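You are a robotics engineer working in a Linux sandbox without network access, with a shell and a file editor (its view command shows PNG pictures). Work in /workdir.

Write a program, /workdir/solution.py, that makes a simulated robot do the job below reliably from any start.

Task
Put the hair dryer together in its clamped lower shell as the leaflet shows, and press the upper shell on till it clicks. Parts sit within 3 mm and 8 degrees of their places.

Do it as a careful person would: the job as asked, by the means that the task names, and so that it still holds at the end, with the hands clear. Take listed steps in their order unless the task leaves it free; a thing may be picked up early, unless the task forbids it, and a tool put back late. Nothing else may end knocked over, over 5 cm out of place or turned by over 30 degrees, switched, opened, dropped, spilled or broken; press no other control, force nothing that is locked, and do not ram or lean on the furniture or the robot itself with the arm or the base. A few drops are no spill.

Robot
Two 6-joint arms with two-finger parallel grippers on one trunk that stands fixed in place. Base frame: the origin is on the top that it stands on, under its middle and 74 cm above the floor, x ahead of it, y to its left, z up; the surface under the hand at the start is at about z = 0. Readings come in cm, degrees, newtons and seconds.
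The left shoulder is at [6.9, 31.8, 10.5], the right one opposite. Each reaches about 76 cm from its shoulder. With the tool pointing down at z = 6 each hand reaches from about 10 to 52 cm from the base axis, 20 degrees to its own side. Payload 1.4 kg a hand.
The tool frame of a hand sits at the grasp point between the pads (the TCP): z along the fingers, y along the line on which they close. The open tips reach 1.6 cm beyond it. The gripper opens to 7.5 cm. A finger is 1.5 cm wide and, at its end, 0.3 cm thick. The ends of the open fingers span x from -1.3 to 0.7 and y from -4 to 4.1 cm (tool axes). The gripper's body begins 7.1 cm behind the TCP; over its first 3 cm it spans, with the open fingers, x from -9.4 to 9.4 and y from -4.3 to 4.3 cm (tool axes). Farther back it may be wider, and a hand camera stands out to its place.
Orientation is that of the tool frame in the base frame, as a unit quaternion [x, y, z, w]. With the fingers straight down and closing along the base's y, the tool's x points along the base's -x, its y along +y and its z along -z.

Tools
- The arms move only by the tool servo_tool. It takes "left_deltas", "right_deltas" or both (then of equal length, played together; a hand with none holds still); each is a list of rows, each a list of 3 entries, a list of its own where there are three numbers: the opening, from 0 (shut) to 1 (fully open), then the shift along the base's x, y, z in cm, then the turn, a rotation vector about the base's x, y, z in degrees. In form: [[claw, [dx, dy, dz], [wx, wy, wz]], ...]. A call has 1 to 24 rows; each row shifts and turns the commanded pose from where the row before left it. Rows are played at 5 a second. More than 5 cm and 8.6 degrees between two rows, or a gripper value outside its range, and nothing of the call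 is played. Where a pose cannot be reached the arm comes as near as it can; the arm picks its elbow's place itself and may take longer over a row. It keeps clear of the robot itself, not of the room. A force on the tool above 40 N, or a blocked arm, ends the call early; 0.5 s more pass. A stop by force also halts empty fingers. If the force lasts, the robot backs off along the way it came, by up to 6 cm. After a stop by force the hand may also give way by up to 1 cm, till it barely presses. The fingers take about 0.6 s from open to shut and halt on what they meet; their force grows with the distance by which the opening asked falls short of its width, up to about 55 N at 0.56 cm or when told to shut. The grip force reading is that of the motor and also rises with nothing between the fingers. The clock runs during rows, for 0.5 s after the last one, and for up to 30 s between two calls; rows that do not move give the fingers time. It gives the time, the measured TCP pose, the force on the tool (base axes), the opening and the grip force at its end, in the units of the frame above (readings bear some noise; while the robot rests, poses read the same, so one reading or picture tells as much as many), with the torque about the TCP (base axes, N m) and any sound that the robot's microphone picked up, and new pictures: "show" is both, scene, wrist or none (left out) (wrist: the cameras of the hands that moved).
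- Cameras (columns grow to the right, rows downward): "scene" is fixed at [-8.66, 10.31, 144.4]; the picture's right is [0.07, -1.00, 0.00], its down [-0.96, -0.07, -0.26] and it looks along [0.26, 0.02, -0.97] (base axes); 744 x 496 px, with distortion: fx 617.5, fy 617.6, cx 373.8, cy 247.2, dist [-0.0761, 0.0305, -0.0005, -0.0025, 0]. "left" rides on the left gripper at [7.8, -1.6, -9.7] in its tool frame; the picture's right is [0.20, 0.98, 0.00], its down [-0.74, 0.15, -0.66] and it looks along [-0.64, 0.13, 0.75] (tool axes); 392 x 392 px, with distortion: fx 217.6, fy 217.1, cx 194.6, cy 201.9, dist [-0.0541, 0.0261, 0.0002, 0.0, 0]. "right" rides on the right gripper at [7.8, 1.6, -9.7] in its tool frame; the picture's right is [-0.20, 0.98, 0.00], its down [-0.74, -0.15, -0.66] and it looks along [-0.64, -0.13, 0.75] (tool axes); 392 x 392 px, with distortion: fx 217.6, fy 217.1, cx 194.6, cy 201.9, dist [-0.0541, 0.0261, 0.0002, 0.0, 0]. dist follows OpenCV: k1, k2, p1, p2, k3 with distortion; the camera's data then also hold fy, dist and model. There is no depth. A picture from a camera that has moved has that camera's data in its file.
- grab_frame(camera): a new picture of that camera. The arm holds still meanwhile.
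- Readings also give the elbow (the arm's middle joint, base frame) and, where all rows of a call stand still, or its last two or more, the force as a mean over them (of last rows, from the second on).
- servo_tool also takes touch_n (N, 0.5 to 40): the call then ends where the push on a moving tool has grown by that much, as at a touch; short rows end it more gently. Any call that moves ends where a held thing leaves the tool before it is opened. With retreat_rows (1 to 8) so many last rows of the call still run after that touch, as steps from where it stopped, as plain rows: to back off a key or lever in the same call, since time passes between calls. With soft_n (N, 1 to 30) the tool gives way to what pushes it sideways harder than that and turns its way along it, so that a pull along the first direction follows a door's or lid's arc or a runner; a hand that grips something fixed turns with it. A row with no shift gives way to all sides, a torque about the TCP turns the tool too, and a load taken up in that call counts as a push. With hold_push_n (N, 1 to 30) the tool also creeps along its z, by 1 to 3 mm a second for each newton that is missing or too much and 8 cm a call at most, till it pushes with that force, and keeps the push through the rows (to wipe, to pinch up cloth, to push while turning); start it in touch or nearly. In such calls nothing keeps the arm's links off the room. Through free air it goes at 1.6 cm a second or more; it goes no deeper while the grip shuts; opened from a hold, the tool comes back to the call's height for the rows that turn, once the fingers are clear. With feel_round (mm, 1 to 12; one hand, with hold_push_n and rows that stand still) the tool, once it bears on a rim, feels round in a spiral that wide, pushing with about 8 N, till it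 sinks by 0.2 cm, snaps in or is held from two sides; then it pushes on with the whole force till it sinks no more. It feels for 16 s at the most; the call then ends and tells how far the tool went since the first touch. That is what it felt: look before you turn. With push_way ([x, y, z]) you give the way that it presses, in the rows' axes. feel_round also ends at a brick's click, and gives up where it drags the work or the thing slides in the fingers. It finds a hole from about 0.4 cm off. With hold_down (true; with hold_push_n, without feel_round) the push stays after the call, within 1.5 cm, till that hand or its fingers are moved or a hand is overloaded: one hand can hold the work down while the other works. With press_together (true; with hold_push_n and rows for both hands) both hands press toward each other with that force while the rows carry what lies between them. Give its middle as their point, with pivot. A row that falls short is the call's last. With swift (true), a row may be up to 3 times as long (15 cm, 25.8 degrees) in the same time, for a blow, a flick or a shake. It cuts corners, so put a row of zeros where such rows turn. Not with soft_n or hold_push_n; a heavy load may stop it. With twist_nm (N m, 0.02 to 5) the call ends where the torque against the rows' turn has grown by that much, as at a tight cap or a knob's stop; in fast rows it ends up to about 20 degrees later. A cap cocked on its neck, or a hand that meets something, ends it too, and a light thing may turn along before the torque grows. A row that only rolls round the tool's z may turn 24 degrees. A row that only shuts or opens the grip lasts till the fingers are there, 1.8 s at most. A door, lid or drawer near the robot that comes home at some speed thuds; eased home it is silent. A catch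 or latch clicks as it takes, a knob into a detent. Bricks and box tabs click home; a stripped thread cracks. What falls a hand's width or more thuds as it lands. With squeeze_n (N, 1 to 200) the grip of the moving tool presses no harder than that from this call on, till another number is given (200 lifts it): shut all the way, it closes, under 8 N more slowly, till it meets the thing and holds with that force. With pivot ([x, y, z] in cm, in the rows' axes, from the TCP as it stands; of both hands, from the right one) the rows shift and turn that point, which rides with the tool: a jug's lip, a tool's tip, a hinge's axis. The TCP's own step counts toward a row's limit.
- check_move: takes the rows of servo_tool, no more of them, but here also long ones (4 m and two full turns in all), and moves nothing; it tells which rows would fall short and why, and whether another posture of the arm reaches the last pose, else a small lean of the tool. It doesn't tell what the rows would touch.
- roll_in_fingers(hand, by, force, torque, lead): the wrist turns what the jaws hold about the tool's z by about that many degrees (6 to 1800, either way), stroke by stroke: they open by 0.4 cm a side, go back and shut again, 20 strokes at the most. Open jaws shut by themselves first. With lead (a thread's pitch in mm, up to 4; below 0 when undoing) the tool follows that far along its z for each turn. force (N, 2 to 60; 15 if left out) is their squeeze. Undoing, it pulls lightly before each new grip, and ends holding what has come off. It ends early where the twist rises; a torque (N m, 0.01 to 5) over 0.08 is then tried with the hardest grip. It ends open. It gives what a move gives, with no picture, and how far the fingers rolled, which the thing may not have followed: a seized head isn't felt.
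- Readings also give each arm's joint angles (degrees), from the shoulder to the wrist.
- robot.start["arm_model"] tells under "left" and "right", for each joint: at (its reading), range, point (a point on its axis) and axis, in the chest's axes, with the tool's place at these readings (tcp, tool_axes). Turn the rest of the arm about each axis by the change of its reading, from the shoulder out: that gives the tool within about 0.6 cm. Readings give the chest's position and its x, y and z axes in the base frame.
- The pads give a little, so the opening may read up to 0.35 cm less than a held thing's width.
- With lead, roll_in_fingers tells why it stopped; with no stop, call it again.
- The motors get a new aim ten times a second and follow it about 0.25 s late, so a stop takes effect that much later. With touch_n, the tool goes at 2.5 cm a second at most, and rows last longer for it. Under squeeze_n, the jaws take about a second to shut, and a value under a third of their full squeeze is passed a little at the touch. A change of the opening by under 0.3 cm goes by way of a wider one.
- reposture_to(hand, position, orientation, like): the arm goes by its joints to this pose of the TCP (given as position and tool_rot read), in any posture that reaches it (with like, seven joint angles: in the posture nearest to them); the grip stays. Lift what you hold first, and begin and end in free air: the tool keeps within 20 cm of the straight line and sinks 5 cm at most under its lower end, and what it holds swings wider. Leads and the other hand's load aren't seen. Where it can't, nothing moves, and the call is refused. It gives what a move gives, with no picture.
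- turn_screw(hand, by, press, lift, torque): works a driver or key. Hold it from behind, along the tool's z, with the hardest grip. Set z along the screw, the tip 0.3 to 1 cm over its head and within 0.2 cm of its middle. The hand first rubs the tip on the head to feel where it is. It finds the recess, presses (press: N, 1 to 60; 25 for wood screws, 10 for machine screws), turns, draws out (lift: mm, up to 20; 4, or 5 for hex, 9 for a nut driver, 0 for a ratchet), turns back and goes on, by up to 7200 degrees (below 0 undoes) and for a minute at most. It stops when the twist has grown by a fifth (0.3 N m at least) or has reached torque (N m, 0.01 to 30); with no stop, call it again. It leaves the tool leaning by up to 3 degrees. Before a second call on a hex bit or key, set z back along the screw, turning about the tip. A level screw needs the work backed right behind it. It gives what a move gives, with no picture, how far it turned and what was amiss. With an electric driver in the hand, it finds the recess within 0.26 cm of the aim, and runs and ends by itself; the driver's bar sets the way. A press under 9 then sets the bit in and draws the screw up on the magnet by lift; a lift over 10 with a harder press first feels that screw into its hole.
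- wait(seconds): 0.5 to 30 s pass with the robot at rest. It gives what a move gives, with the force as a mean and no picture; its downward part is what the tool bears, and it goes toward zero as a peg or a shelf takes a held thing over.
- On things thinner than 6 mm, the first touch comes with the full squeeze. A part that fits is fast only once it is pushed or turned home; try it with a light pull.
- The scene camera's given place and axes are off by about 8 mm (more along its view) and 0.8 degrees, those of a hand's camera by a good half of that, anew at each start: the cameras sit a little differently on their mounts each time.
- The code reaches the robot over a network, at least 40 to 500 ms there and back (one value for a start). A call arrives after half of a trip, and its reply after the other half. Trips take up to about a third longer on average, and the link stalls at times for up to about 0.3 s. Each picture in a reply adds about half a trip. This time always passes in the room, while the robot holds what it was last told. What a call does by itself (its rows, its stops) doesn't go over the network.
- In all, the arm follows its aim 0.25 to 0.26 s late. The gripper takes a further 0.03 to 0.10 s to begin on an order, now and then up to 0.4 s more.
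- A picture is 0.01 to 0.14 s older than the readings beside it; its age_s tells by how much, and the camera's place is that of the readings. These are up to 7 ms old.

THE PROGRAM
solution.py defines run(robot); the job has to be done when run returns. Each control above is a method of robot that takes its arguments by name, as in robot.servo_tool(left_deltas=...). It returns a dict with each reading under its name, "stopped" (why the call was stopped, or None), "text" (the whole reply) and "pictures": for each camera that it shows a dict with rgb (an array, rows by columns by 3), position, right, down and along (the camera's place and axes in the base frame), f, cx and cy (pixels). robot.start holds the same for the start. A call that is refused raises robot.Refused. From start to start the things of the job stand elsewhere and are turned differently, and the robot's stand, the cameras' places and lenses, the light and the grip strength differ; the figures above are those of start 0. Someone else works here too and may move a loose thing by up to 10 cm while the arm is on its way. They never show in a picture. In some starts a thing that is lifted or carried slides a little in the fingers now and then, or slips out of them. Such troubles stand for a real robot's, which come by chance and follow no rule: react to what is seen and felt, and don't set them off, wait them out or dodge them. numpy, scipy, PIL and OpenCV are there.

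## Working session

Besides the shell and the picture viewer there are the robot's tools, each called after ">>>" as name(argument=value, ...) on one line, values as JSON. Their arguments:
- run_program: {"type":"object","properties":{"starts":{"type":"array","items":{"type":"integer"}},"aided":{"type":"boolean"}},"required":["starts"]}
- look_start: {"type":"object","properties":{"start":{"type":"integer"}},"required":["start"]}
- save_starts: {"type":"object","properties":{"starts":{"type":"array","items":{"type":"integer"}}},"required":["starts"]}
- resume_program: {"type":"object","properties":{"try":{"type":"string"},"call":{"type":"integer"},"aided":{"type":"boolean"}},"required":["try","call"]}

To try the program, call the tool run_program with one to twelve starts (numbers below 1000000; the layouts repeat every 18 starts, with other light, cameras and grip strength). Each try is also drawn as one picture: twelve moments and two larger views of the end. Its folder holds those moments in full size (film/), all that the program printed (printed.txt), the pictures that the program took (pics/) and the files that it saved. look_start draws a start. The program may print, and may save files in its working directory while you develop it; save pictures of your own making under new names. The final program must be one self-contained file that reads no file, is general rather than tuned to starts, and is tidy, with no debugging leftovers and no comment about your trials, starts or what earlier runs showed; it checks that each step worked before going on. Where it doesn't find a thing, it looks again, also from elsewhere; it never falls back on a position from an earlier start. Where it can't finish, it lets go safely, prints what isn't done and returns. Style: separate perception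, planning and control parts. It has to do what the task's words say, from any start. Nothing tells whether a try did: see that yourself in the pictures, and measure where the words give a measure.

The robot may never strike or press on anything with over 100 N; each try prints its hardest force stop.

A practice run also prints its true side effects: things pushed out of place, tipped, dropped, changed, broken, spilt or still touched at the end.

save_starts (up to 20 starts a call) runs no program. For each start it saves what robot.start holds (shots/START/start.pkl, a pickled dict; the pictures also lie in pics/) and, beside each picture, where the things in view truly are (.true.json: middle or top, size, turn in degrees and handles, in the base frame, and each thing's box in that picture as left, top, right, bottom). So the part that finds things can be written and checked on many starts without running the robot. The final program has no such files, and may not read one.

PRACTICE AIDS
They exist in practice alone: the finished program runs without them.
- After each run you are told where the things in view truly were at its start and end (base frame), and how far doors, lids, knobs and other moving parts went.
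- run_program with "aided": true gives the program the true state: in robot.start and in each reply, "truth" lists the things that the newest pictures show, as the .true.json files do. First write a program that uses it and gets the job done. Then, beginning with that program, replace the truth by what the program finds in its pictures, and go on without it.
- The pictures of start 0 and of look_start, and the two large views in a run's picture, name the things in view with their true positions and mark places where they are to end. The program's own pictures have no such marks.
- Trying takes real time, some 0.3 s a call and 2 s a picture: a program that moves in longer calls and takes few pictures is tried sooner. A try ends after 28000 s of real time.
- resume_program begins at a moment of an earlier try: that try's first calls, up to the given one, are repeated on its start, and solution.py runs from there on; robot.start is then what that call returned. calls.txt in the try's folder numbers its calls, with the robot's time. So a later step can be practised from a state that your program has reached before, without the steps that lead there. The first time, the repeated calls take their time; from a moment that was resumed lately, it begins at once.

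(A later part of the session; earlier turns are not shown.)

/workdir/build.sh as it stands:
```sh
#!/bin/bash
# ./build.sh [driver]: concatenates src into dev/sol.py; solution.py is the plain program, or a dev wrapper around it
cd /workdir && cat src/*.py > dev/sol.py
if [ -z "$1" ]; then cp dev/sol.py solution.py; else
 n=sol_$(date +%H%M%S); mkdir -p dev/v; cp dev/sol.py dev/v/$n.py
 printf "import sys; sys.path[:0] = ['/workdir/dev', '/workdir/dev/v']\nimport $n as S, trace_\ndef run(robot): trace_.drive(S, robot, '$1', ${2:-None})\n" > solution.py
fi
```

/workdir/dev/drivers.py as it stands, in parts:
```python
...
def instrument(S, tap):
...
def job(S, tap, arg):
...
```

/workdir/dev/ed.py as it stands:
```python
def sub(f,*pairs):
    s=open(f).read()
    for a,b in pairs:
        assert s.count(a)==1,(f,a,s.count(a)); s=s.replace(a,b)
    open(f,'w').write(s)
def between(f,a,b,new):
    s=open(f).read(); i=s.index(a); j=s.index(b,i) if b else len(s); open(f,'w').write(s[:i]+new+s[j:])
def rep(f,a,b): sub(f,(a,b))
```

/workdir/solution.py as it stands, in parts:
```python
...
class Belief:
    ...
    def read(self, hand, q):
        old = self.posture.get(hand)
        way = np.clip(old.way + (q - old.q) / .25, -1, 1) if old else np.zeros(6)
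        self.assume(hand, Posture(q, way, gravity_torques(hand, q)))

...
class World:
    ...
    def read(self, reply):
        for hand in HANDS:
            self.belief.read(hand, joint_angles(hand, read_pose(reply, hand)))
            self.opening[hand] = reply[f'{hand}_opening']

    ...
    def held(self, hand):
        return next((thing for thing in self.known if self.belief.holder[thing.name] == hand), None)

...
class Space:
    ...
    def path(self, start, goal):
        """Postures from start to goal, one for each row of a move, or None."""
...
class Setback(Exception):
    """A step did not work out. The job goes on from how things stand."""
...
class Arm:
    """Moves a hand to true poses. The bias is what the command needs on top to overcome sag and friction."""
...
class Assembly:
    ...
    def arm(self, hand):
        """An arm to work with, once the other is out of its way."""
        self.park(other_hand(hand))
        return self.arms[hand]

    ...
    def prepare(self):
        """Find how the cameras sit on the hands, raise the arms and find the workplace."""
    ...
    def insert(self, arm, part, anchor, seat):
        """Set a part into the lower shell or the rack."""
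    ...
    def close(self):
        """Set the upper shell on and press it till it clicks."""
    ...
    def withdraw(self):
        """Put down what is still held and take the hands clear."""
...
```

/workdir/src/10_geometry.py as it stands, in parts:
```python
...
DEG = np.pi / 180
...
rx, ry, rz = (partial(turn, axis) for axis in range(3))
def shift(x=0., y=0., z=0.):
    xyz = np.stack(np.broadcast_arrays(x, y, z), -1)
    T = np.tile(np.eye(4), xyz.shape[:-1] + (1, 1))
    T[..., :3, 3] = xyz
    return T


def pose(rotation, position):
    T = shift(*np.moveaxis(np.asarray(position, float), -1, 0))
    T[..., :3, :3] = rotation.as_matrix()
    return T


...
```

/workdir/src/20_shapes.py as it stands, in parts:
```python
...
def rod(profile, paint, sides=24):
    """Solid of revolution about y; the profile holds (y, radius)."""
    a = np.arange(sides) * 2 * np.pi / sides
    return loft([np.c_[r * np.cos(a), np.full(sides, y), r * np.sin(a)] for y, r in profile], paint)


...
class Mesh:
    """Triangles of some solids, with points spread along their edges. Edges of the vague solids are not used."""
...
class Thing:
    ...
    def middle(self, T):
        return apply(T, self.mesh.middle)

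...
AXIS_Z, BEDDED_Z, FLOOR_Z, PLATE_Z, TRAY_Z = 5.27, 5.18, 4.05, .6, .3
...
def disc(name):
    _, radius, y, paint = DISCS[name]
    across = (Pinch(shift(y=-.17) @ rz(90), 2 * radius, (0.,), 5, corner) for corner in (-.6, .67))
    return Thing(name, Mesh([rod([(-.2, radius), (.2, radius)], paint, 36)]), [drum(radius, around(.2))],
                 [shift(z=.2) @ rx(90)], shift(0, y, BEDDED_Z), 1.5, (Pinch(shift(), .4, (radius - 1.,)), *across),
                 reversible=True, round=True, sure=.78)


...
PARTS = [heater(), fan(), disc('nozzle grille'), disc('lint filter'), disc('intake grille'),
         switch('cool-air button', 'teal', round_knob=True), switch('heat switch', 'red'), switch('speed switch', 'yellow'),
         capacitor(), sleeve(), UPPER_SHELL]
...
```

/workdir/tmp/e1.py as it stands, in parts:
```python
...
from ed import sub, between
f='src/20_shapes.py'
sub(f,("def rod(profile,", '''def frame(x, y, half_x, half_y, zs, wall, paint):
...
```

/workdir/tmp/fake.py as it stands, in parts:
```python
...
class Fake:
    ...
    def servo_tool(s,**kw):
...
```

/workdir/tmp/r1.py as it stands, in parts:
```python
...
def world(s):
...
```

```bash
cd /workdir; cat dev/drivers.py | head -150; ls dev; cat tmp/t0.py; python tmp/t0.py | head -80
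```

```text
import numpy as np, pickle, time, functools
NAMES={'upper shell':'upper dryer shell'}
def instrument(S, tap):
    f=open('log.txt','w'); tr=open('tracks.pkl','wb'); st={'goal':None}
    def log(*a): print('[%d]'%tap.n,*a,file=f,flush=True)
    def wrap(cls,name):
        def deco(fn):
            old=getattr(cls,name); setattr(cls,name,lambda self,*a,**k: fn(old,self,*a,**k))
        return deco
    def yaw(T): return np.degrees(np.arctan2(T[1,0]-T[0,1],T[0,0]+T[1,1]))
    def vs(w,th):
        t=tap.truth.get(NAMES.get(th.name,th.name))
        if th not in w.known or th not in S.PARTS: return ''
        T=w.pose(th); s='at %s y%.0f'%(th.middle(T),yaw(T))
        if t: s+=' err %s y%.0f (t%s)'%(th.middle(T)-t['centre'],(yaw(T)-t['yaw']-90+90)%180-90,t['tilt'])
        if w.holder(th): s+=' loc %s'%(S.untwist(w.belief.local(th.name)@S.inv(st.get('L',np.eye(4))))*[1,1,1,57.3,57.3,57.3])
        return s
    @wrap(S.World,'picture')
    def _(old,w,cam,data): p=old(w,cam,data); p.n=tap.n; return p
    @wrap(S.World,'track')
    def _(old,w,p,th,*a,**k):
        with w.at(p): T0=w.relation(p,th)(w.belief.x)
        fit=old(w,p,th,*a,**k)
        with w.at(p): T1=w.relation(p,th)(w.belief.x)
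        pickle.dump((p.n,p.camera,th.name,T0,T1,fit and fit.quality),tr); tr.flush()
        d=S.difference(p.pose@T0,p.pose@T1)
        log('  track',p.n,th.name,'q%.2f c%.2f e%.2f n%d d%s'%(fit.quality,fit.colours,fit.edges,fit.size,d) if fit else 'FAIL',vs(w,th)); return fit
    @wrap(S.World,'recognise')
    def _(old,w,th,pics,*a):
        t=time.process_time(); q=old(w,th,pics,*a); log('recognise',th.name,[p.n for p in pics],'q%.2f'%q,vs(w,th),'%.0fs'%(time.process_time()-t))
        for p in pics[-3:] if a else []:
            if q:
                with w.at(p): T1=w.relation(p,th)(w.belief.x)
                pickle.dump((p.n,p.camera,th.name,T1,T1,q),tr)
        return q
    @wrap(S.Router,'next_step')
    def _(old,r):
        t0=time.process_time(); out=old(r); cost,steps=r.chain()
        log('ROUTE',r.part.name,'NONE' if out is None else ' > '.join('%s lean%.0f w%.1f to %s'%(r.moves[m][0],180-S.tilt_of(r.places[t]@r.moves[m][1].T),r.moves[m][1].width,r.places[t][:2,3].round()) for m,o,t in steps)+' %.1f (%.0fs)'%(cost,time.process_time()-t0)); return out
    @wrap(S.Arm,'send')
    def _(old,arm,*a,**k):
        try: return old(arm,*a,**k)
        finally:
            if st['goal'] is not None: log('     ',st['what'],S.difference(st['goal'],arm.tool),'F',np.round(arm.reply[arm.hand+'_force'],1),'o',arm.reply[arm.hand+'_opening'])
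    for name in ('settle','line_up','push','lower','wriggle'):
        @wrap(S.Arm,name)
        def _(old,arm,goal,*a,name=name,**k):
            st['goal'],st['what']=goal,name
            try: return old(arm,goal,*a,**k)
            finally: st['goal']=None
    @wrap(S.Arm,'set_opening')
    def _(old,arm,o,**k): old(arm,o,**k); log('opening',arm.hand,'%.2f ->'%o,arm.reply[arm.hand+'_opening'],'grip',arm.reply[arm.hand+'_grasp_force'])
    for name in ('pick','put_down','insert','find','press','recover','survey','check_inside'):
        if hasattr(S.Assembly,name):
            @wrap(S.Assembly,name)
            def _(old,job,*a,name=name,**k):
                if name=='pick': st['L']=S.inv(a[2])@job.world.pose(a[1])
                log(name.upper(),*[getattr(x,'name',getattr(x,'hand','')) for x in a],'t',tap.last.get('t'))
                try: return old(job,*a,**k)
                except S.Setback as e: log('SETBACK',e); raise
    @wrap(S.Assembly,'in_place')
    def _(old,job,part):
        ok=old(job,part); T=job.world.in_dryer(part)
        if S.length(T[:3,3]-part.seat[:3,3])<3: log('IN PLACE?',part.name,ok,T[:3,3]-part.seat[:3,3],np.round(part.misfit(T),2),'truth',tap.truth.get(NAMES.get(part.name,part.name)))
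        return ok
    return log
def job(S, tap, arg):
    log=instrument(S,tap); job=S.Assembly(tap)
    if arg is None: return job.run()
    job.prepare()
    for k in arg:
        try: job.fit(S.PARTS[k]) if k<10 else job.close()
        except S.Setback as e:
            print('GAVE UP',e)
            if any(job.world.held(h) for h in S.HANDS): break
    print('fitted',[p.name[:6] for p in job.fitted])
    job.withdraw()
def dither(S, tap, arg):
    job=S.Assembly(tap); w=job.world; rng=np.random.default_rng(1); hand='left'; arm=job.arms[hand]
    w.survey.append(w.picture('scene', tap.start['pictures']['scene'])); w.map_room()
    for h in S.HANDS: job.park(h)
    A=np.array([.45,.8,.6,.7,.45,.5])
    def wave(amp,n,rep): return np.repeat([amp*(1-k/n)*(-1)**k for k in range(n)],rep)
    modes={'plain':None,'1.3/6/1':wave(1.3,6,1),'2/8/1':wave(2,8,1),'1.2/6/2':wave(1.2,6,2)}
    res={m:[] for m in modes}
    w.survey.append(job.scene()); w.study_survey(); base=S.shift(38,22,13.5)@S.ry(-12)@S.DOWN
    arm.travel(S.joint_angles(hand,base))
    for trial in range(9):
        for m,wv in modes.items():
            goal=S.stepped(base,rng.uniform(-1,1,6)*[2,3,1,2,2,4]); arm.bias*=.5
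            arm.glide(S.shift(z=1.5)@goal); arm.glide(goal); E=[S.difference(goal,arm.tool)]
            for k in range(4):
                if wv is None: arm.correct(goal); arm.send([arm.command_for(goal)])
                else:
                    if k: arm.correct(goal)
                    else: arm.bias*=1
                    c=arm.command_for(goal); q=S.joint_angles(hand,c)
                    arm.send(list(S.tool_pose(hand,q+np.outer(wv,A*[1,1,-1,1,1,1])))+[c])
                E.append(S.difference(goal,arm.tool))
            res[m].append(E)
    for m,E in res.items():
        E=np.array(E); print(m); 
        for k in range(5): print('   ',k,'rms',np.sqrt((E[:,k]**2).mean(0)).round(3).tolist())
__pycache__
base.py
dbg.py
drivers.py
ed.py
endcheck.py
ex.py
ex1.py
ins.py
ip.py
kin.py
lg.py
models.py
mos.py
replay.py
rig.py
show.py
slides.py
sol.py
state.py
trace_.py
tv.py
v
vis.py
import json,glob,sys
def truth(s):
    d={}
    for f in glob.glob(f'shots/{s}/pics/*.true.json'):
        j=json.load(open(f))
        for t in (j if isinstance(j,list) else j.get('things',j)): d[t['name']]=t
    return d
names=['nozzle grille','heater coil','fan motor','cool-air button','heat switch','speed switch','capacitor','cord sleeve','upper dryer shell','leaflet']
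for s in list(range(24))+[27]:
    d=truth(s)
    print(s,' | '.join('%s %s y%d t%d'%(n[:4],','.join('%.0f'%v for v in d[n]['centre'][:2]),d[n]['yaw'],d[n].get('tilt',0)) if n in d else n[:4]+' -' for n in names))
0 nozz 32,39 y-90 t0 | heat 17,35 y167 t0 | fan  27,26 y53 t0 | cool 21,-24 y-49 t0 | heat 19,17 y27 t0 | spee 24,10 y33 t0 | capa 48,8 y-162 t0 | cord 23,-31 y174 t0 | uppe 55,-22 y62 t1 | leaf -
1 nozz 32,39 y-90 t0 | heat 16,38 y138 t0 | fan  29,27 y-23 t0 | cool 43,5 y-141 t0 | heat 18,14 y125 t0 | spee 36,2 y19 t0 | capa 39,9 y-75 t0 | cord 28,-32 y-160 t0 | uppe 55,-26 y99 t0 | leaf -
2 nozz 26,34 y-90 t0 | heat 34,51 y93 t4 | fan  15,18 y154 t0 | cool 29,2 y125 t0 | heat 38,1 y-99 t0 | spee 8,-2 y-122 t0 | capa 25,-26 y141 t0 | cord 12,-13 y119 t0 | uppe 46,-29 y92 t0 | leaf 54,15 y-96 t0
3 nozz 32,29 y-90 t0 | heat 59,39 y-152 t0 | fan  35,48 y-72 t0 | cool 41,1 y32 t0 | heat 15,-42 y168 t0 | spee 55,-14 y51 t0 | capa 45,-7 y-20 t0 | cord 41,-45 y-86 t0 | uppe 40,-26 y-90 t0 | leaf 60,11 y-91 t0
4 nozz 32,39 y-90 t0 | heat 44,62 y-125 t0 | fan  24,56 y-176 t0 | cool 8,8 y179 t0 | heat 19,1 y45 t0 | spee 56,-16 y-6 t0 | capa 41,3 y-29 t0 | cord 33,-33 y-83 t0 | uppe 40,-16 y-90 t0 | leaf -
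5 nozz 32,39 y-90 t0 | heat 21,58 y-60 t0 | fan  59,55 y96 t0 | cool 28,7 y131 t0 | heat 28,-31 y138 t11 | spee 41,10 y-124 t0 | capa 31,26 y-91 t0 | cord 15,-17 y-29 t0 | uppe 41,-17 y-89 t0 | leaf -
6 nozz 32,39 y-90 t0 | heat 33,27 y177 t0 | fan  45,57 y40 t0 | cool 32,-36 y-142 t0 | heat 18,22 y-144 t0 | spee 28,-34 y-160 t0 | capa 38,8 y-71 t0 | cord 16,-29 y107 t0 | uppe 52,-19 y-4 t2 | leaf -
7 nozz 26,34 y-90 t0 | heat 24,24 y8 t0 | fan  26,55 y-74 t0 | cool 17,2 y151 t0 | heat 26,-38 y-163 t0 | spee 20,-12 y179 t0 | capa 43,-35 y-82 t0 | cord 35,2 y-66 t0 | uppe 49,-19 y-95 t1 | leaf 56,16 y-88 t0
8 nozz 32,39 y-90 t0 | heat 58,52 y-144 t0 | fan  16,24 y-25 t0 | cool 19,5 y-31 t0 | heat 49,8 y-74 t0 | spee - | capa 28,-33 y134 t0 | cord 24,-14 y134 t0 | uppe 49,-22 y15 t0 | leaf -
9 nozz 21,2 y0 t0 | heat 16,23 y65 t0 | fan  23,-13 y96 t0 | cool 59,-17 y-42 t0 | heat 45,-15 y-133 t0 | spee 55,0 y4 t0 | capa 62,10 y115 t0 | cord 56,18 y39 t0 | uppe 85,15 y136 t0 | leaf 43,34 y-3 t0
10 nozz 26,44 y-90 t0 | heat 12,47 y-170 t0 | fan  30,64 y-117 t0 | cool 20,16 y132 t0 | heat 24,4 y63 t0 | spee 41,9 y62 t0 | capa 32,-24 y-20 t0 | cord 17,-20 y153 t0 | uppe 55,-13 y99 t1 | leaf 58,23 y-91 t0
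11 nozz 26,44 y-90 t0 | heat 21,63 y-4 t0 | fan  32,68 y-96 t0 | cool 33,5 y65 t0 | heat 37,5 y8 t0 | spee 45,28 y-129 t0 | capa 32,-17 y-101 t0 | cord 32,10 y-153 t0 | uppe 51,-12 y-74 t1 | leaf -
12 nozz 32,39 y-90 t0 | heat 56,49 y-82 t0 | fan  44,51 y-90 t0 | cool 34,8 y-17 t0 | heat 40,9 y33 t0 | spee 44,5 y-107 t0 | capa 18,12 y-29 t0 | cord 18,-15 y160 t0 | uppe 50,-18 y-3 t2 | leaf -
13 nozz 26,29 y-90 t0 | heat 28,15 y124 t0 | fan  17,44 y-65 t0 | cool 17,-22 y71 t0 | heat 16,-1 y173 t0 | spee 16,-27 y-41 t0 | capa 41,-38 y94 t0 | cord 16,-35 y-141 t0 | uppe 35,-26 y-90 t0 | leaf 56,19 y-94 t0
14 nozz 32,39 y-90 t0 | heat 31,34 y-63 t11 | fan  47,62 y-112 t0 | cool 37,2 y-44 t0 | heat 22,-26 y-40 t0 | spee 48,-1 y-2 t0 | capa 39,10 y148 t0 | cord 42,-36 y63 t0 | uppe 53,-20 y79 t0 | leaf -
15 nozz 32,39 y-90 t0 | heat 50,18 y64 t66 | fan  26,59 y-161 t0 | cool 17,-8 y38 t0 | heat 45,-14 y-101 t0 | spee - | capa 26,-16 y-69 t0 | cord 25,3 y-118 t0 | uppe 51,-29 y94 t0 | leaf 62,17 y-90 t0
16 nozz 26,34 y-90 t0 | heat 24,24 y-132 t0 | fan  16,49 y1 t0 | cool 19,-28 y151 t0 | heat 23,3 y-21 t0 | spee - | capa 41,5 y-28 t0 | cord - | uppe 35,-20 y-90 t0 | leaf 57,12 y-87 t0
17 nozz 32,39 y-90 t0 | heat 47,5 y-129 t0 | fan  27,27 y-107 t0 | cool - | heat 35,8 y-57 t0 | spee 16,4 y124 t0 | capa - | cord 23,-21 y148 t0 | uppe 57,-24 y-34 t0 | leaf 63,18 y-90 t0
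18 nozz 32,39 y-90 t0 | heat 17,35 y167 t0 | fan  27,26 y53 t0 | cool 21,-24 y-49 t0 | heat 19,17 y27 t0 | spee 24,10 y33 t0 | capa 48,8 y-162 t0 | cord - | uppe 55,-22 y62 t1 | leaf -
19 nozz 32,39 y-90 t0 | heat 16,38 y138 t0 | fan  29,27 y-23 t0 | cool - | heat 18,14 y125 t0 | spee 36,2 y19 t0 | capa - | cord 28,-32 y-160 t0 | uppe 55,-26 y99 t0 | leaf -
20 nozz 26,34 y-90 t0 | heat 34,51 y93 t4 | fan  15,18 y154 t0 | cool - | heat - | spee 8,-2 y-122 t0 | capa 25,-26 y141 t0 | cord 12,-13 y119 t0 | uppe 46,-29 y92 t0 | leaf 54,15 y-96 t0
21 nozz 32,29 y-90 t0 | heat 59,39 y-152 t0 | fan  35,48 y-72 t0 | cool 41,1 y32 t0 | heat 15,-42 y168 t0 | spee 55,-14 y51 t0 | capa 45,-7 y-20 t0 | cord 41,-45 y-86 t0 | uppe 40,-26 y-90 t0 | leaf 60,11 y-91 t0
22 nozz 32,39 y-90 t0 | heat 44,62 y-125 t0 | fan  24,56 y-176 t0 | cool 8,8 y179 t0 | heat 19,1 y45 t0 | spee 56,-16 y-6 t0 | capa - | cord 33,-33 y-83 t0 | uppe 40,-16 y-90 t0 | leaf -
23 nozz 32,39 y-90 t0 | heat 21,58 y-60 t0 | fan  59,55 y96 t0 | cool 28,7 y131 t0 | heat 28,-31 y138 t11 | spee 41,10 y-124 t0 | capa 31,26 y-91 t0 | cord 15,-17 y-29 t0 | uppe 41,-17 y-89 t0 | leaf -
27 nozz 21,2 y0 t0 | heat 16,23 y65 t0 | fan  23,-13 y96 t0 | cool 59,-17 y-42 t0 | heat 45,-15 y-133 t0 | spee 55,0 y4 t0 | capa 62,10 y115 t0 | cord 56,18 y39 t0 | uppe 85,15 y136 t0 | leaf 43,34 y-3 t0
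```

```bash
cd /workdir; for r in 017_start16 017_start29; do echo == $r; cat runs/$r/printed.txt | cut -c1-220 | head -30; done; grep -n "SETBACK\|FIND\|recognise\|RECOVER\|SURVEY" runs/017_start16/log.txt | cut -c1-200 | tail -50
```

```text
== 017_start16
   [81] STOPPED stopped in row 18 (right hand): the force on the tool passed its limit at 40 N (the readings are from after the stop); the commanded pose is now the measured one
heater coil: stopped in row 18 (right hand): the force on the tool passed its limit at 40 N (the readings are from after the stop); the commanded pose is now the measured one
heater coil: the heater coil was not found
heater coil: the heater coil was not found
heater coil: the heater coil was not found
heater coil: the heater coil was not found
Not done: the heater coil could not be fitted. Parts that are not in their places: heater coil, fan motor, nozzle grille, lint filter, intake grille, cool-air button, heat switch, speed switch, capacitor, cord sleeve, up
calls 247 cpu 892 s robot time 1343.8 MB 352
== 017_start29
   [78] STOPPED stopped in row 7 (left hand): the held thing left the tool; the commanded pose is now the measured one
fan motor: stopped in row 7 (left hand): the held thing left the tool; the commanded pose is now the measured one
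fan motor: the fan motor is not where it was
   [233] STOPPED stopped in row 18 (left hand): the held thing left the tool; the commanded pose is now the measured one
   [233] heard: thud
intake grille: stopped in row 18 (left hand): the held thing left the tool; the commanded pose is now the measured one
intake grille: the intake grille was not found
intake grille: the intake grille was not found
intake grille: the intake grille was not found
intake grille: the intake grille was not found
Not done: the intake grille could not be fitted. Parts that are not in their places: intake grille, cool-air button, heat switch, speed switch, capacitor, cord sleeve, upper shell.
calls 403 cpu 338 s robot time 972.7 MB 348
112:[114] recognise heater coil [114] q0.00  22s
113:[116] recognise heater coil [114, 116] q0.00  26s
114:[118] recognise heater coil [118] q0.00  24s
115:[121] recognise heater coil [118, 121] q0.00  27s
116:[125] recognise heater coil [125] q0.00  6s
117:[128] recognise heater coil [125, 128] q0.00  15s
118:[128] SETBACK the heater coil was not found
119:[128] RECOVER t None
120:[130] FIND heater coil t 564.0
121:[132] recognise heater coil [132] q0.00  8s
122:[134] recognise heater coil [134] q0.00  8s
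123:[137] recognise heater coil [134, 137] q0.00  20s
124:[137] SURVEY t None
132:[154] recognise heater coil [140, 143, 145, 148, 150, 152, 154] q0.00  23s
133:[157] recognise heater coil [157] q0.00  25s
134:[159] recognise heater coil [157, 159] q0.00  36s
135:[161] recognise heater coil [161] q0.00  15s
136:[163] recognise heater coil [161, 163] q0.00  26s
137:[165] recognise heater coil [165] q0.00  29s
138:[167] recognise heater coil [165, 167] q0.00  34s
139:[167] SETBACK the heater coil was not found
140:[167] RECOVER t None
141:[169] FIND heater coil t 863.5
142:[171] recognise heater coil [171] q0.00  11s
143:[173] recognise heater coil [173] q0.00  5s
144:[175] recognise heater coil [173, 175] q0.00  15s
145:[175] SURVEY t None
151:[191] recognise heater coil [178, 180, 182, 185, 187, 189, 191] q0.00  20s
152:[193] recognise heater coil [193] q0.00  6s
153:[195] recognise heater coil [193, 195] q0.00  13s
154:[198] recognise heater coil [198] q0.00  8s
155:[200] recognise heater coil [198, 200] q0.00  9s
156:[202] recognise heater coil [202] q0.00  10s
157:[204] recognise heater coil [202, 204] q0.00  16s
158:[204] SETBACK the heater coil was not found
159:[204] RECOVER t None
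160:[206] FIND heater coil t 1064.2
161:[208] recognise heater coil [208] q0.00  12s
162:[210] recognise heater coil [210] q0.00  8s
163:[212] recognise heater coil [210, 212] q0.00  11s
164:[212] SURVEY t None
171:[230] recognise heater coil [215, 218, 220, 224, 226, 228, 230] q0.00  17s
172:[233] recognise heater coil [233] q0.00  9s
173:[235] recognise heater coil [233, 235] q0.00  28s
174:[237] recognise heater coil [237] q0.00  18s
175:[240] recognise heater coil [237, 240] q0.00  36s
176:[242] recognise heater coil [242] q0.00  21s
177:[244] recognise heater coil [242, 244] q0.00  41s
178:[244] SETBACK the heater coil was not found
179:[244] RECOVER t None
```

```bash
cd /workdir; sed -n '/^def fit_colours/,$p' src/30_vision.py | head -170; cat dev/tv.py dev/state.py; df -h /workdir | tail -1
```

```text
def fit_colours(picture, mesh, others, T, spread, rng):
    """Score and pose of the best match of a mesh's colours near T."""
    score = -1.
    for share in (1., .15):
        stencil = Stencil(picture, mesh, T, others)
        if not stencil.size:
            break
        score, T, pixels = stencil.search(share * spread, rng)
        if pixels < 3 * stencil.gap:
            break
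    return score, T


# ======================================================================================================================
# Perception: the filter over arms, cameras and things
# ======================================================================================================================

def camera_pose(data):
    return pose(Rotation.from_matrix(np.transpose([data['right'], data['down'], data['along']])), data['position'])


def read_pose(reply, hand):
    return pose(Rotation.from_quat(reply[f'{hand}_tool_rot']), reply[f'{hand}_position'])


def covariance(T, sigmas, held=False):
    """Covariance of a twist of T, from spreads in cm and degrees along its parent's axes and, as a seventh, about its
    own y. A held thing turns about the tool's origin, any other about its own."""
    root = adjoint(inv(T if held else shift(*-T[:3, 3]) @ T)) * np.multiply(sigmas[:6], [1, 1, 1, DEG, DEG, DEG])
    return root @ root.T + np.diag([0, 0, 0, 0, np.radians(sum(sigmas[6:])) ** 2, 0])


@dataclass
class Posture:
    """An arm's joint readings, the way each joint last moved, and the torque of gravity on it."""
    q: np.ndarray
    way: np.ndarray
    load: np.ndarray


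class Belief:
    """Extended Kalman filter. A joint is off from its reading by an offset, sag, play and a passing slack."""
    SLACK = .09

    def __init__(self, start):
        self.x, self.P = np.zeros(0), np.zeros((0, 0))
        self.index, self.origin, self.holder, self.posture = {}, {}, {}, {}
        for hand in HANDS:
            for term, sigmas in (('offset', [2.] * 6), ('sag', [0, .12, .15, .6, .6, .6]), ('play', [.15] * 6),
                                 ('slack', [self.SLACK] * 6), ('stand', [.2, .2, .3])):
                self._reset((hand, term), np.diag(np.square(sigmas)))
            mount = inv(read_pose(start, hand)) @ camera_pose(start['pictures'][hand])
            self.put((hand, 'mount'), mount, [.5, .5, .5, .6, .6, .6])
        self.put('scene', camera_pose(start['pictures']['scene']), [.8, .8, 1.2, .7, .7, .7])

    def _reset(self, key, spread):
        if key not in self.index:
            self.index[key] = np.arange(len(spread)) + len(self.x)
            self.x, self.P = np.pad(self.x, (0, len(spread))), np.pad(self.P, (0, len(spread)))
        at = self.index[key]
        self.x[at], self.P[at], self.P[:, at] = 0, 0, 0
        self.P[np.ix_(at, at)] = spread

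    def put(self, key, T, sigmas, holder=None):
        """Start afresh with a body at T, on the table or in a hand."""
        self._reset(key, covariance(T, sigmas, holder))
        self.origin[key], self.holder[key] = T, holder

    def spread(self, key, sigmas):
        return covariance(self.local(key), sigmas, self.holder[key])

    def loosen(self, key, sigmas):
        """Allow for a body having moved by about that much along its parent's axes."""
        self.P[np.ix_(self.index[key], self.index[key])] += self.spread(key, sigmas)

    def slacken(self, hand, degrees):
        """Allow for an arm's joints being off by about that much more in this posture."""
        self.P[self.index[hand, 'slack'], self.index[hand, 'slack']] += degrees ** 2

    def read(self, hand, q):
        old = self.posture.get(hand)
        way = np.clip(old.way + (q - old.q) / .25, -1, 1) if old else np.zeros(6)
        self.assume(hand, Posture(q, way, gravity_torques(hand, q)))

    def assume(self, hand, posture):
        change = abs(posture.q - self.posture.get(hand, posture).q)
        at, kept = self.index[hand, 'slack'], np.exp(-change / 6 - change.max() / 30)
        self.x[at] *= kept
        self.P[at] *= kept[:, None]
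        self.P[:, at] *= kept
        self.P[at, at] += self.SLACK ** 2 * (1 - kept ** 2)
        self.posture[hand] = posture

    def _value(self, key, x):
        return (self.x if x is None else x)[..., self.index[key]]

    def joint_error(self, hand, load, x=None):
        offset, sag, play, slack = (self._value((hand, term), x) for term in ('offset', 'sag', 'play', 'slack'))
        return offset + sag * load + play * self.posture[hand].way + slack

    def joints(self, hand, x=None):
        return self.posture[hand].q + self.joint_error(hand, self.posture[hand].load, x)

    def tool(self, hand, x=None):
        return shift(*np.moveaxis(self._value((hand, 'stand'), x), -1, 0)) @ tool_pose(hand, self.joints(hand, x))

    def joints_for(self, hand, T):
        return joint_angles(hand, shift(*-self._value((hand, 'stand'), None)) @ T)

    def readings_at(self, hand, q):
        """What the joints read when they truly are at q."""
        return q - self.joint_error(hand, gravity_torques(hand, q))

    def local(self, key, x=None):
        return self.origin[key] @ twist(self._value(key, x))

    def body(self, key, x=None):
        return self.tool(self.holder[key], x) @ self.local(key, x) if self.holder[key] else self.local(key, x)

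    def camera(self, name, x=None):
        return self.tool(name, x) @ self.local((name, 'mount'), x) if name in HANDS else self.local(name, x)

    def linearise(self, relation):
        """A pose that depends on the state, and the change of its twist with the state."""
        T = relation(self.x)
        return T, untwist(inv(T) @ relation(self.x + 1e-4 * np.eye(len(self.x)))).T * 1e4

    def predict(self, relation):
        T, G = self.linearise(relation)
        return T, G @ self.P @ G.T

    def absorb(self, relation, T, information, pull=np.zeros(6)):
        """Take in a measurement of such a pose."""
        before = self.x
        for _ in range(2):
            predicted, G = self.linearise(relation)
            gain = self.P @ G.T @ inv(np.eye(6) + information @ G @ self.P @ G.T)
            self.x = before + gain @ (pull - information @ (untwist(inv(T) @ predicted) - G @ (self.x - before)))
        self.P = self.P - gain @ information @ G @ self.P
        self.P = (self.P + self.P.T) / 2

    def hand_over(self, key, holder):
        """From now on a body moves with that hand, or with none."""
        T, G = self.linearise(lambda x: inv(self.tool(holder, x)) @ self.body(key, x) if holder else self.body(key, x))
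        change = np.eye(len(self.x))
        change[self.index[key]] = G
        self.P, self.x[self.index[key]] = change @ self.P @ change.T, 0
        self.origin[key], self.holder[key] = T, holder


# tv.py RUN FIRST LAST [name filter]: overlays of the tracked things
import sys,pickle; sys.path.insert(0,'/workdir/dev')
from replay import *
run,a,b=sys.argv[1],int(sys.argv[2]),int(sys.argv[3]); flt=sys.argv[4] if len(sys.argv)>4 else ''; zoom=len(sys.argv)>5
C=trace_.load(run); TH={t.name:t for t in S.PARTS+[S.RACK,S.LEAFLET,S.LOWER_SHELL]}; by={}
with open(f'/workdir/runs/{run}/tracks.pkl','rb') as f:
    while True:
        try: n,cam,name,T0,T1,q=pickle.load(f)
        except EOFError: break
        if a<=n<=b: by.setdefault((n,cam),{})[name]=(T1,q)
ims=[]
for n in range(a,min(b+1,len(C))):
  for cam,data in C[n][2].get('pictures',{}).items():
    d=by.get((n,cam),{}); sel=[k for k in d if flt in k]
    if flt and not sel: continue
    pic=S.Picture(cam,data,np.zeros(3)); pic.pose=np.eye(4); bodies=[(TH[k].mesh,T) for k,(T,q) in d.items()]
    if zoom:
        th=TH[sel[0]]; P=th.middle(d[sel[0]][0]); r=min(190,pic.lens.focal[0]*max(th.mesh.radius,2.6)/P[2]*1.3); im=overlay(S,pic,bodies,int(np.ceil(200/r)),crop=(pic.lens.project(P),r))
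        im=cv2.resize(im,(400,400),interpolation=cv2.INTER_AREA)
    else: im=cv2.resize(overlay(S,pic,bodies,1),(480,480) if cam!='scene' else (480,320))
    ims.append(label(im,f'{n} '+' '.join('%s:%s'%(k[:5],'%.2f'%q if q else 'X') for k,(T,q) in d.items())))
mosaic(ims[:8],'/workdir/tmp/a.png',cols=min(4,len(ims)))
# rebuilds a World at some calls of a run, from its tracks
import sys,pickle; sys.path.insert(0,'/workdir/dev')
from replay import *
TH={t.name:t for t in S.PARTS+[S.RACK,S.LEAFLET,S.LOWER_SHELL]}
def tracks(run):
    out=[]
    with open(f'/workdir/runs/{run}/tracks.pkl','rb') as f:
        while True:
            try: out.append(pickle.load(f))
            except EOFError: return out
def state(run,ns,fitted):
    C=trace_.load(run); w=S.World(C[0][2]); truth={}; pics={}; done=False
    for n,(name,kw,r) in enumerate(C[:max(ns)+1]):
        for t in r.get('truth',[]): truth[t['name']]=t
        if 'left_position' in r: w.read(r)
        if n>21 and not done: w.study_survey(); done=True
        for cam,p in r.get('pictures',{}).items():
            if not done:
                pic=w.picture(cam,p); pic.n=n
                if cam!='scene': w.calibrate(pic)
                if cam=='scene' or n: w.survey.append(pic)
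                if n==0 and cam=='scene': w.map_room()
            elif n in ns or n%3==0:
                pic=w.picture(cam,p); pic.n=n
                for th in (S.LOWER_SHELL,S.RACK):
                    if th in w.known and w.best_pictures([pic],th,w.pose(th),.03): w.track(pic,th)
                if n in ns: pics[n]=pic
    for p in fitted: w.tie(p,S.LOWER_SHELL,p.seat,[.05,.05,.05,1,1,1])
    return w,[pics[n] for n in ns],truth
/dev/vda        252G  2.1G   80G   3% /
```

```bash
cd /workdir; head -60 runs/017_start16/log.txt | cut -c1-200; ls -la runs/017_start16 runs/017_start29 runs/017_start14 runs/017_start19; grep -n "SETBACK\|FIND\|recognise\|RECOVER\|SURVEY" runs/017_start29/log.txt | cut -c1-200 | sed -n 1,40p; find runs -name calls.pkl -size +1M | xargs ls -la | awk '{print $5, $9}' | tail -50
```

```text
[3] SURVEY t None
[5]   track 5 lower shell q0.87 c0.83 e0.61 n760 d[-3.1   1.12 -0.3   1.73  3.56 -4.37] 
[5]   track 5 leaflet q0.71 c0.53 e0.37 n666 d[ 0.07  0.08 -0.05 -0.23  0.27  0.6 ] 
[8]   track 8 lower shell q0.87 c0.82 e0.62 n1008 d[ 0.32  0.88 -0.57  1.05 -2.86  0.32] 
[16]   track 16 lower shell q0.95 c0.84 e0.72 n619 d[ 0.58  1.32  0.4   0.3  -3.84  2.03] 
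[19]   track 19 upper shell q1.03 c0.92 e0.78 n215 d[-0.77 -0.52  0.46 -0.14  0.38 -0.49] at [ 34.96 -21.08   2.47] y-2 err [-0.14 -0.58  0.27] y-2 (t0)
[19] recognise upper shell [19, 16, 13, 10, 8, 5, 3] q1.03 at [ 34.96 -21.08   2.47] y-2 err [-0.14 -0.58  0.27] y-2 (t0) 2s
[19] recognise cool-air button [19, 16, 13, 10, 8, 5, 3] q1.12 at [ 18.46 -27.86   1.55] y60 err [-0.44 -0.26 -0.05] y-1 (t0) 1s
[19]   track 3 heat switch q1.06 c0.80 e0.94 n35 d[-0.01  0.03 -0.   -0.06 -0.12 -0.05] at [22.93  2.62  1.55] y67 err [ 0.23 -0.38 -0.05] y-2 (t0)
[19] recognise heat switch [19, 16, 13, 10, 8, 5, 3] q0.94 at [22.93  2.62  1.55] y67 err [ 0.23 -0.38 -0.05] y-2 (t0) 2s
[19]   track 13 speed switch q1.04 c0.86 e0.84 n50 d[-0.26 -0.35 -0.1  -0.33  0.28  0.58] at [ 21.61 -39.02   1.54] y49 err [-1.49 -0.72 -0.06] y-1 (t0)
[19] recognise speed switch [19, 16, 13, 10, 8, 5, 3] q1.03 at [ 21.61 -39.02   1.54] y49 err [-1.49 -0.72 -0.06] y-1 (t0) 1s
[19]   track 3 capacitor q0.92 c0.58 e0.98 n14 d[ 0.03  0.03 -0.    0.08 -0.13  0.23] at [41.    3.76  1.05] y61 err [ 0.2  -0.94 -0.05] y-1 (t0)
[19] recognise capacitor [19, 16, 13, 10, 8, 5, 3] q0.88 at [41.    3.76  1.05] y61 err [ 0.2  -0.94 -0.05] y-1 (t0) 2s
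[19]   track 3 cord sleeve q1.06 c0.88 e0.87 n16 d[ 0.7   0.14 -0.09  0.13 -0.15 -0.01] at [ 13.89 -34.52   1.2 ] y-99 err [-1.21 -0.22 -0.  ] y-3 (t0)
[19] recognise cord sleeve [19, 16, 13, 10, 8, 5, 3] q1.00 at [ 13.89 -34.52   1.2 ] y-99 err [-1.21 -0.22 -0.  ] y-3 (t0) 1s
[19] recognise fan motor [19, 16, 13, 10, 8, 5, 3] q1.07 at [17.82 48.26  3.6 ] y90 err [ 1.32 -0.34 -0.  ] y-1 (t0) 1s
[19]   track 8 heater coil q0.85 c0.69 e0.38 n417 d[ 0.1   0.08 -0.14 -0.98  0.18 -1.28] at [23.91 23.26  3.16] y-43 err [ 0.41 -0.54 -0.04] y-1 (t0)
[19] recognise heater coil [19, 16, 13, 10, 8, 5, 3] q0.87 at [23.91 23.26  3.16] y-43 err [ 0.41 -0.54 -0.04] y-1 (t0) 5s
[19] FIND heater coil t None
[22]   track 22 lower shell q0.87 c0.87 e0.59 n822 d[-0.36 -0.45 -0.13 -0.35  0.5  -0.44] 
[22]   track 22 rack q1.02 c0.93 e0.75 n368 d[-0.02  0.12 -0.03  0.03  0.24 -0.18] 
[22] recognise heater coil [22] q0.87 at [23.83 23.37  3.32] y-42 err [ 0.33 -0.43  0.12] y-0 (t0) 7s
[24]   track 24 lower shell q1.01 c0.89 e0.77 n423 d[-0.24  0.11 -0.15  0.16  0.3   0.02] 
[24]   track 24 rack q1.07 c0.92 e0.83 n410 d[-0.    0.02  0.1   0.17 -0.28  0.09] 
[24]   track 22 heater coil q0.84 c0.59 e0.43 n660 d[-0.05 -0.16 -0.04  0.21 -1.21  0.02] at [23.59 23.43  3.35] y-43 err [ 0.09 -0.37  0.15] y-1 (t0)
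[24] recognise heater coil [22, 24] q0.94 at [23.59 23.43  3.35] y-43 err [ 0.09 -0.37  0.15] y-1 (t0) 8s
[24] ROUTE heater coil left lean0 w5.4 to [36. 22.] 0.1 (0s)
[24] PICK left heater coil   t None
[26]       settle [ 0.03 -0.01  0.08 -0.34 -0.07  0.35] F [1.9 0.4 1.2] o 7.5
[27]   track 27 lower shell q0.84 c0.81 e0.58 n664 d[-0.39 -0.03 -0.09 -0.08  0.65 -0.15] 
[27]   track 27 rack q1.02 c0.98 e0.72 n447 d[ 0.04 -0.02  0.02  0.06  0.17 -0.06] 
[27]   track 27 heater coil q0.76 c0.62 e0.34 n478 d[ 0.14  0.    0.04 -0.41 -0.64  0.01] at [23.67 23.43  3.38] y-43 err [ 0.17 -0.37  0.18] y-1 (t0)
[28]       settle [ 0.09  0.    0.22 -0.18 -0.31  0.5 ] F [-1.2  0.1  0.5] o 7.5
[29]       settle [ 0.04 -0.    0.2  -0.18 -0.31  0.4 ] F [0.2 0.  1.2] o 7.5
[30]       settle [ 0.03  0.03 -0.01 -0.08 -0.09 -0.12] F [-0.5  0.6  0.4] o 7.5
[31]   track 31 lower shell q0.83 c0.84 e0.56 n614 d[-0.06  0.02 -0.01  0.02  0.12 -0.01] 
[31]   track 31 rack q1.08 c0.98 e0.81 n384 d[ 0.02 -0.03 -0.02 -0.02  0.11 -0.02] 
[31]   track 31 heater coil q0.70 c0.59 e0.30 n523 d[ 0.01 -0.01 -0.01 -0.33 -0.21 -0.02] at [23.69 23.42  3.36] y-43 err [ 0.19 -0.38  0.16] y-1 (t0)
[32]       settle [-0.07  0.03 -0.09  0.19 -0.06 -0.11] F [ 0.  -0.3  0.9] o 7.5
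[33] opening left 0.00 -> 5.34 grip 33.1
[35]   track 35 lower shell q0.83 c0.83 e0.56 n559 d[-0.09  0.06  0.07 -0.03 -0.    0.02] 
[35]   track 35 rack q1.03 c0.97 e0.74 n425 d[ 0.01 -0.02 -0.    0.03  0.12 -0.02] 
[35]   track 35 heater coil q0.65 c0.58 e0.27 n587 d[-0.01  0.01  0.03 -1.12 -0.88  0.16] at [23.7  23.4   6.16] y-44 err [ 0.3  -0.4   0.16] y-2 (t1) loc [-0.05  0.01 -0.19  0.2  -1.82 -0.15]
[35] ROUTE heater coil left lean2 w5.4 to [36. 22.] 0.1 (0s)
[35] INSERT left heater coil lower shell  t None
[37]   track 37 lower shell q0.89 c0.85 e0.63 n1289 d[ 0.02  0.07 -0.04  0.06  0.01 -0.01] 
[37]   track 37 rack q1.06 c0.98 e0.77 n485 d[-0.04  0.02  0.07  0.03  0.12  0.03] 
[37]   track 37 heater coil q0.67 c0.65 e0.25 n586 d[-0.01 -0.01  0.01 -0.1  -0.13 -0.06] at [35.98 21.87  8.87] y-2 err [ 0.28 -0.73  0.07] y-2 (t0) loc [-0.03  0.01 -0.2   0.3  -1.98 -0.1 ]
[38]       settle [-0.02 -0.02  0.12  0.13 -0.44 -0.33] F [-0.3  0.1  1.5] o 5.34
[39]       line_up [-0.02  0.    2.73  0.13 -0.38 -0.31] F [-1.9  0.1 -0.2] o 5.34
[40]       line_up [ 0.04  0.    2.65  0.13 -0.44 -0.21] F [ 0.4 -0.1  1.5] o 5.34
[41]       line_up [-0.    0.03  2.56  0.15 -0.33 -0.2 ] F [ 0.7 -0.8  0.5] o 5.34
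[42]       line_up [ 0.08 -0.    2.44  0.15 -0.33 -0.09] F [0.4 0.4 1. ] o 5.34
[43]       line_up [ 0.08  0.05  2.23  0.17 -0.1  -0.05] F [ 0.  -0.6  0.4] o 5.34
[44]       line_up [-0.03  0.08  2.03  0.19  0.13  0.02] F [ 0.3 -0.9  0.5] o 5.34
[45]   track 45 lower shell q0.87 c0.82 e0.62 n1339 d[-0.12  0.03 -0.05  0.03  0.21 -0.02] 
[45]   track 45 rack q1.09 c0.98 e0.81 n463 d[-0.05  0.01  0.04 -0.    0.13  0.05] 
[45]   track 45 heater coil q0.71 c0.70 e0.26 n586 d[-0.   -0.    0.   -0.06 -0.04 -0.06] at [35.88 21.93  7.23] y-2 err [ 0.28 -0.67  0.13] y-2 (t1) loc [-0.03  0.01 -0.2   0.35 -2.05 -0.04]
[46]       line_up [-0.01  0.01  1.98  0.19 -0.12 -0.03] F [ 1.2 -0.1  0.7] o 5.34
runs/017_start14:
total 31768
drwxr-xr-x  2 agent agent     4096 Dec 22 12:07 .
drwxr-xr-x 71 agent agent     4096 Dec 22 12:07 ..
-rw-r--r--  1 agent agent 31059275 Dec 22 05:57 calls.pkl
-rw-r--r--  1 agent agent     7825 Jan  1  1970 calls.txt
-rw-r--r--  1 agent agent  1330351 Jan  1  1970 film.png
-rw-r--r--  1 agent agent    39740 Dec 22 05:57 log.txt
-rw-r--r--  1 agent agent      476 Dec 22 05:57 printed.txt
-rw-r--r--  1 agent agent      145 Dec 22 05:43 solution.py
-rw-r--r--  1 agent agent    73575 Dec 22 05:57 tracks.pkl

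runs/017_start16:
total 1416
drwxr-xr-x  2 agent agent    4096 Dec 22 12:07 .
drwxr-xr-x 71 agent agent    4096 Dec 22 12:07 ..
-rw-r--r--  1 agent agent    5598 Jan  1  1970 calls.txt
-rw-r--r--  1 agent agent 1369844 Jan  1  1970 film.png
-rw-r--r--  1 agent agent   13864 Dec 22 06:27 log.txt
-rw-r--r--  1 agent agent     801 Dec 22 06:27 printed.txt
-rw-r--r--  1 agent agent     145 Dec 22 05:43 solution.py
-rw-r--r--  1 agent agent   34123 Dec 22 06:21 tracks.pkl

runs/017_start19:
total 1488
drwxr-xr-x  2 agent agent    4096 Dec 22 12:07 .
drwxr-xr-x 71 agent agent    4096 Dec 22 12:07 ..
-rw-r--r--  1 agent agent   10875 Jan  1  1970 calls.txt
-rw-r--r--  1 agent agent 1333481 Jan  1  1970 film.png
-rw-r--r--  1 agent agent   51642 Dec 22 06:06 log.txt
-rw-r--r--  1 agent agent     695 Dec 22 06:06 printed.txt
-rw-r--r--  1 agent agent     145 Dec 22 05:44 solution.py
-rw-r--r--  1 agent agent  103911 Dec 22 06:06 tracks.pkl

runs/017_start29:
total 1536
drwxr-xr-x  2 agent agent    4096 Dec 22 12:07 .
drwxr-xr-x 71 agent agent    4096 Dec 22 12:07 ..
-rw-r--r--  1 agent agent    9137 Jan  1  1970 calls.txt
-rw-r--r--  1 agent agent 1435096 Jan  1  1970 film.png
-rw-r--r--  1 agent agent   32984 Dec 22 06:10 log.txt
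-rw-r--r--  1 agent agent     952 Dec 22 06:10 printed.txt
-rw-r--r--  1 agent agent     145 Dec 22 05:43 solution.py
-rw-r--r--  1 agent agent   68763 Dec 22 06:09 tracks.pkl
1:[3] SURVEY t None
4:[16] recognise upper shell [16, 14, 12, 9, 7, 5, 3] q0.00  5s
6:[16] recognise cool-air button [16, 14, 12, 9, 7, 5, 3] q0.96 at [32.75  5.51  1.5 ] y-22 err [-0.45  0.81 -0.1 ] y3 (t0) 1s
8:[16] recognise heat switch [16, 14, 12, 9, 7, 5, 3] q0.88 at [36.64  5.4   1.51] y98 err [-0.46  0.7  -0.09] y0 (t0) 2s
10:[16] recognise speed switch [16, 14, 12, 9, 7, 5, 3] q0.99 at [44.1  29.07  1.53] y143 err [-0.6   0.67 -0.07] y2 (t0) 1s
11:[16] recognise capacitor [16, 14, 12, 9, 7, 5, 3] q0.78 at [ 31.12 -17.68   1.35] y-3 err [-0.78 -0.88 -0.05] y8 (t0) 3s
13:[16] recognise cord sleeve [16, 14, 12, 9, 7, 5, 3] q0.95 at [31.02 11.18  1.15] y-63 err [-0.58  0.78 -0.05] y-0 (t0) 13s
14:[16] recognise fan motor [16, 14, 12, 9, 7, 5, 3] q1.01 at [30.83 68.43  3.6 ] y-6 err [-0.87  0.93 -0.  ] y0 (t0) 2s
16:[16] recognise heater coil [16, 14, 12, 9, 7, 5, 3] q0.89 at [19.85 62.83  2.92] y79 err [-1.25 -0.07  0.32] y-7 (t0) 24s
17:[16] FIND heater coil t None
19:[19] recognise heater coil [19] q0.87 at [19.78 63.15  2.59] y86 err [-1.32  0.25 -0.01] y-0 (t0) 6s
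22:[21] recognise heater coil [19, 21] q0.91 at [19.95 63.1   2.58] y87 err [-1.15  0.2  -0.02] y1 (t0) 14s
71:[58] FIND fan motor t None
73:[60] recognise fan motor [60] q0.95 at [30.14 67.69  3.51] y-6 err [-1.56  0.19 -0.09] y0 (t0) 13s
76:[62] recognise fan motor [60, 62] q0.98 at [30.22 67.68  3.63] y-6 err [-1.48  0.18  0.03] y0 (t0) 2s
95:[78] SETBACK stopped in row 7 (left hand): the held thing left the tool; the commanded pose is now the measured one
96:[78] RECOVER t 190.3
97:[80] FIND fan motor t 193.2
99:[82] recognise fan motor [82] q0.94 at [29.97 67.06  3.62] y-4 err [-1.63  0.16  0.02] y1 (t16) 5s
102:[84] recognise fan motor [82, 84] q0.95 at [30.05 67.05  3.63] y-5 err [-1.55  0.15  0.03] y-0 (t16) 6s
108:[87] SETBACK the fan motor is not where it was
109:[87] RECOVER t None
110:[89] FIND fan motor t 223.0
112:[91] recognise fan motor [91] q1.01 at [30.22 66.95  3.64] y-5 err [-1.38  0.05  0.04] y-0 (t16) 0s
115:[93] recognise fan motor [91, 93] q1.01 at [30.08 67.01  3.62] y-5 err [-1.52  0.11  0.02] y0 (t16) 1s
216:[174] FIND nozzle grille t None
219:[176] recognise nozzle grille [176] q1.05 at [34.28 36.41  4.97] y-1 err [-1.22  0.11 -0.13] y-1 (t4) 2s
223:[178] recognise nozzle grille [176, 178] q1.03 at [34.32 36.31  4.93] y-2 err [-1.18  0.01 -0.17] y-2 (t4) 1s
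299:[233] SETBACK stopped in row 18 (left hand): the held thing left the tool; the commanded pose is now the measured one
300:[233] RECOVER t 401.2
301:[235] FIND intake grille t 404.2
304:[239] recognise intake grille [239] q0.71 at [24.49 41.8   0.2 ] y131 err [-11.51   4.3   -3.2 ] y-50 (t20) 15s
307:[241] recognise intake grille [239, 241] q0.00  11s
308:[244] recognise intake grille [244] q0.63 at [56.64 -5.45  0.2 ] y61 err [ 20.64 -42.95  -3.2 ] y60 (t20) 1s
309:[246] recognise intake grille [246] q0.00  1s
311:[248] recognise intake grille [246, 248] q0.00  2s
312:[248] SURVEY t None
316:[266] recognise intake grille [251, 254, 256, 260, 262, 264, 266] q0.00  2s
317:[268] recognise intake grille [268] q0.00  1s
318:[270] recognise intake grille [268, 270] q0.00  3s
13018100 runs/008_start0/calls.pkl
13024484 runs/008_start11/calls.pkl
13036782 runs/008_start13/calls.pkl
13027005 runs/008_start15/calls.pkl
13017242 runs/008_start3/calls.pkl
13005536 runs/008_start5/calls.pkl
13035988 runs/008_start8/calls.pkl
5504499 runs/008_start9/calls.pkl
2044682 runs/010_start1/calls.pkl
2044679 runs/010_start12/calls.pkl
3966758 runs/011_start12/calls.pkl
21421085 runs/012_start12/calls.pkl
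12585736 runs/013_start14/calls.pkl
16379787 runs/014_start26/calls.pkl
21405128 runs/014_start30/calls.pkl
36024329 runs/014_start32/calls.pkl
39851391 runs/014_start33/calls.pkl
16198149 runs/014_start35/calls.pkl
27515306 runs/016_start26/calls.pkl
25748448 runs/016_start27/calls.pkl
31059275 runs/017_start14/calls.pkl
31495430 runs/017_start32/calls.pkl
32493909 runs/017_start33/calls.pkl
```

```bash
cd /workdir; cat >> dev/drivers.py <<'EOF'
def drop(S, tap, arg):
    """lets go of some parts on their way, to practise finding them again"""
    log=instrument(S,tap); job=S.Assembly(tap); job.PATIENCE=3
    fit,drops=arg; rng=np.random.default_rng(int(abs(tap.start['pictures']['scene']['position'][0])*1e4))
    left={S.PARTS[k]:int(rng.integers(4,24)) for k in drops}; old=S.Arm.send
    def send(arm,commands,**k):
        part=arm.world.held(arm.hand); commands=list(commands)
        if part not in left: return old(arm,commands,**k)
        if left[part]>len(commands): left[part]-=len(commands); return old(arm,commands,**k)
        n=left.pop(part); old(arm,commands[:n],**k)
        log('LET GO',part.name,'at',part.middle(arm.world.pose(part)))
        c=min(1,(arm.world.opening[arm.hand]+1)/7.5); z=[0,0,0]
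        arm.reply=tap.servo_tool(**{arm.hand+'_deltas':[[c,z,z]]*3+[[0,z,z]]*2},show='none'); arm.world.read(arm.reply)
        raise S.Setback('let go')
    S.Arm.send=send
    job.prepare()
    for k in fit:
        try: job.fit(S.PARTS[k]) if k<10 else job.close()
        except S.Setback as e:
            print('GAVE UP',e)
            if any(job.world.held(h) for h in S.HANDS): break
    print('fitted',[p.name[:6] for p in job.fitted])
    job.withdraw()
EOF
python - <<'EOF'
import sys; sys.path.insert(0,'dev')
from ed import rep as sub
sub('src/20_shapes.py', """                 [shift(z=.2) @ rx(90)], shift(0, y, BEDDED_Z), 1.5,""", """                 rests, shift(0, y, BEDDED_Z), 1.5,""")
sub('src/20_shapes.py', """    return Thing(name, Mesh([rod([(-.2, radius)""", """    rests = [shift(z=radius * np.sin(lean * DEG) + .2) @ rx(90 - lean) for lean in (0, 16, 32, 48, 64, 80)]
    return Thing(name, Mesh([rod([(-.2, radius)""")
EOF
grep -n "^DEG" src/10_geometry.py; ./build.sh drop "([0,1,2,3,4],[2,3,4])"; cat solution.py
```

```text
26:DEG = np.pi / 180
import sys; sys.path[:0] = ['/workdir/dev', '/workdir/dev/v']
import sol_121013 as S, trace_
def run(robot): trace_.drive(S, robot, 'drop', ([0,1,2,3,4],[2,3,4]))
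```

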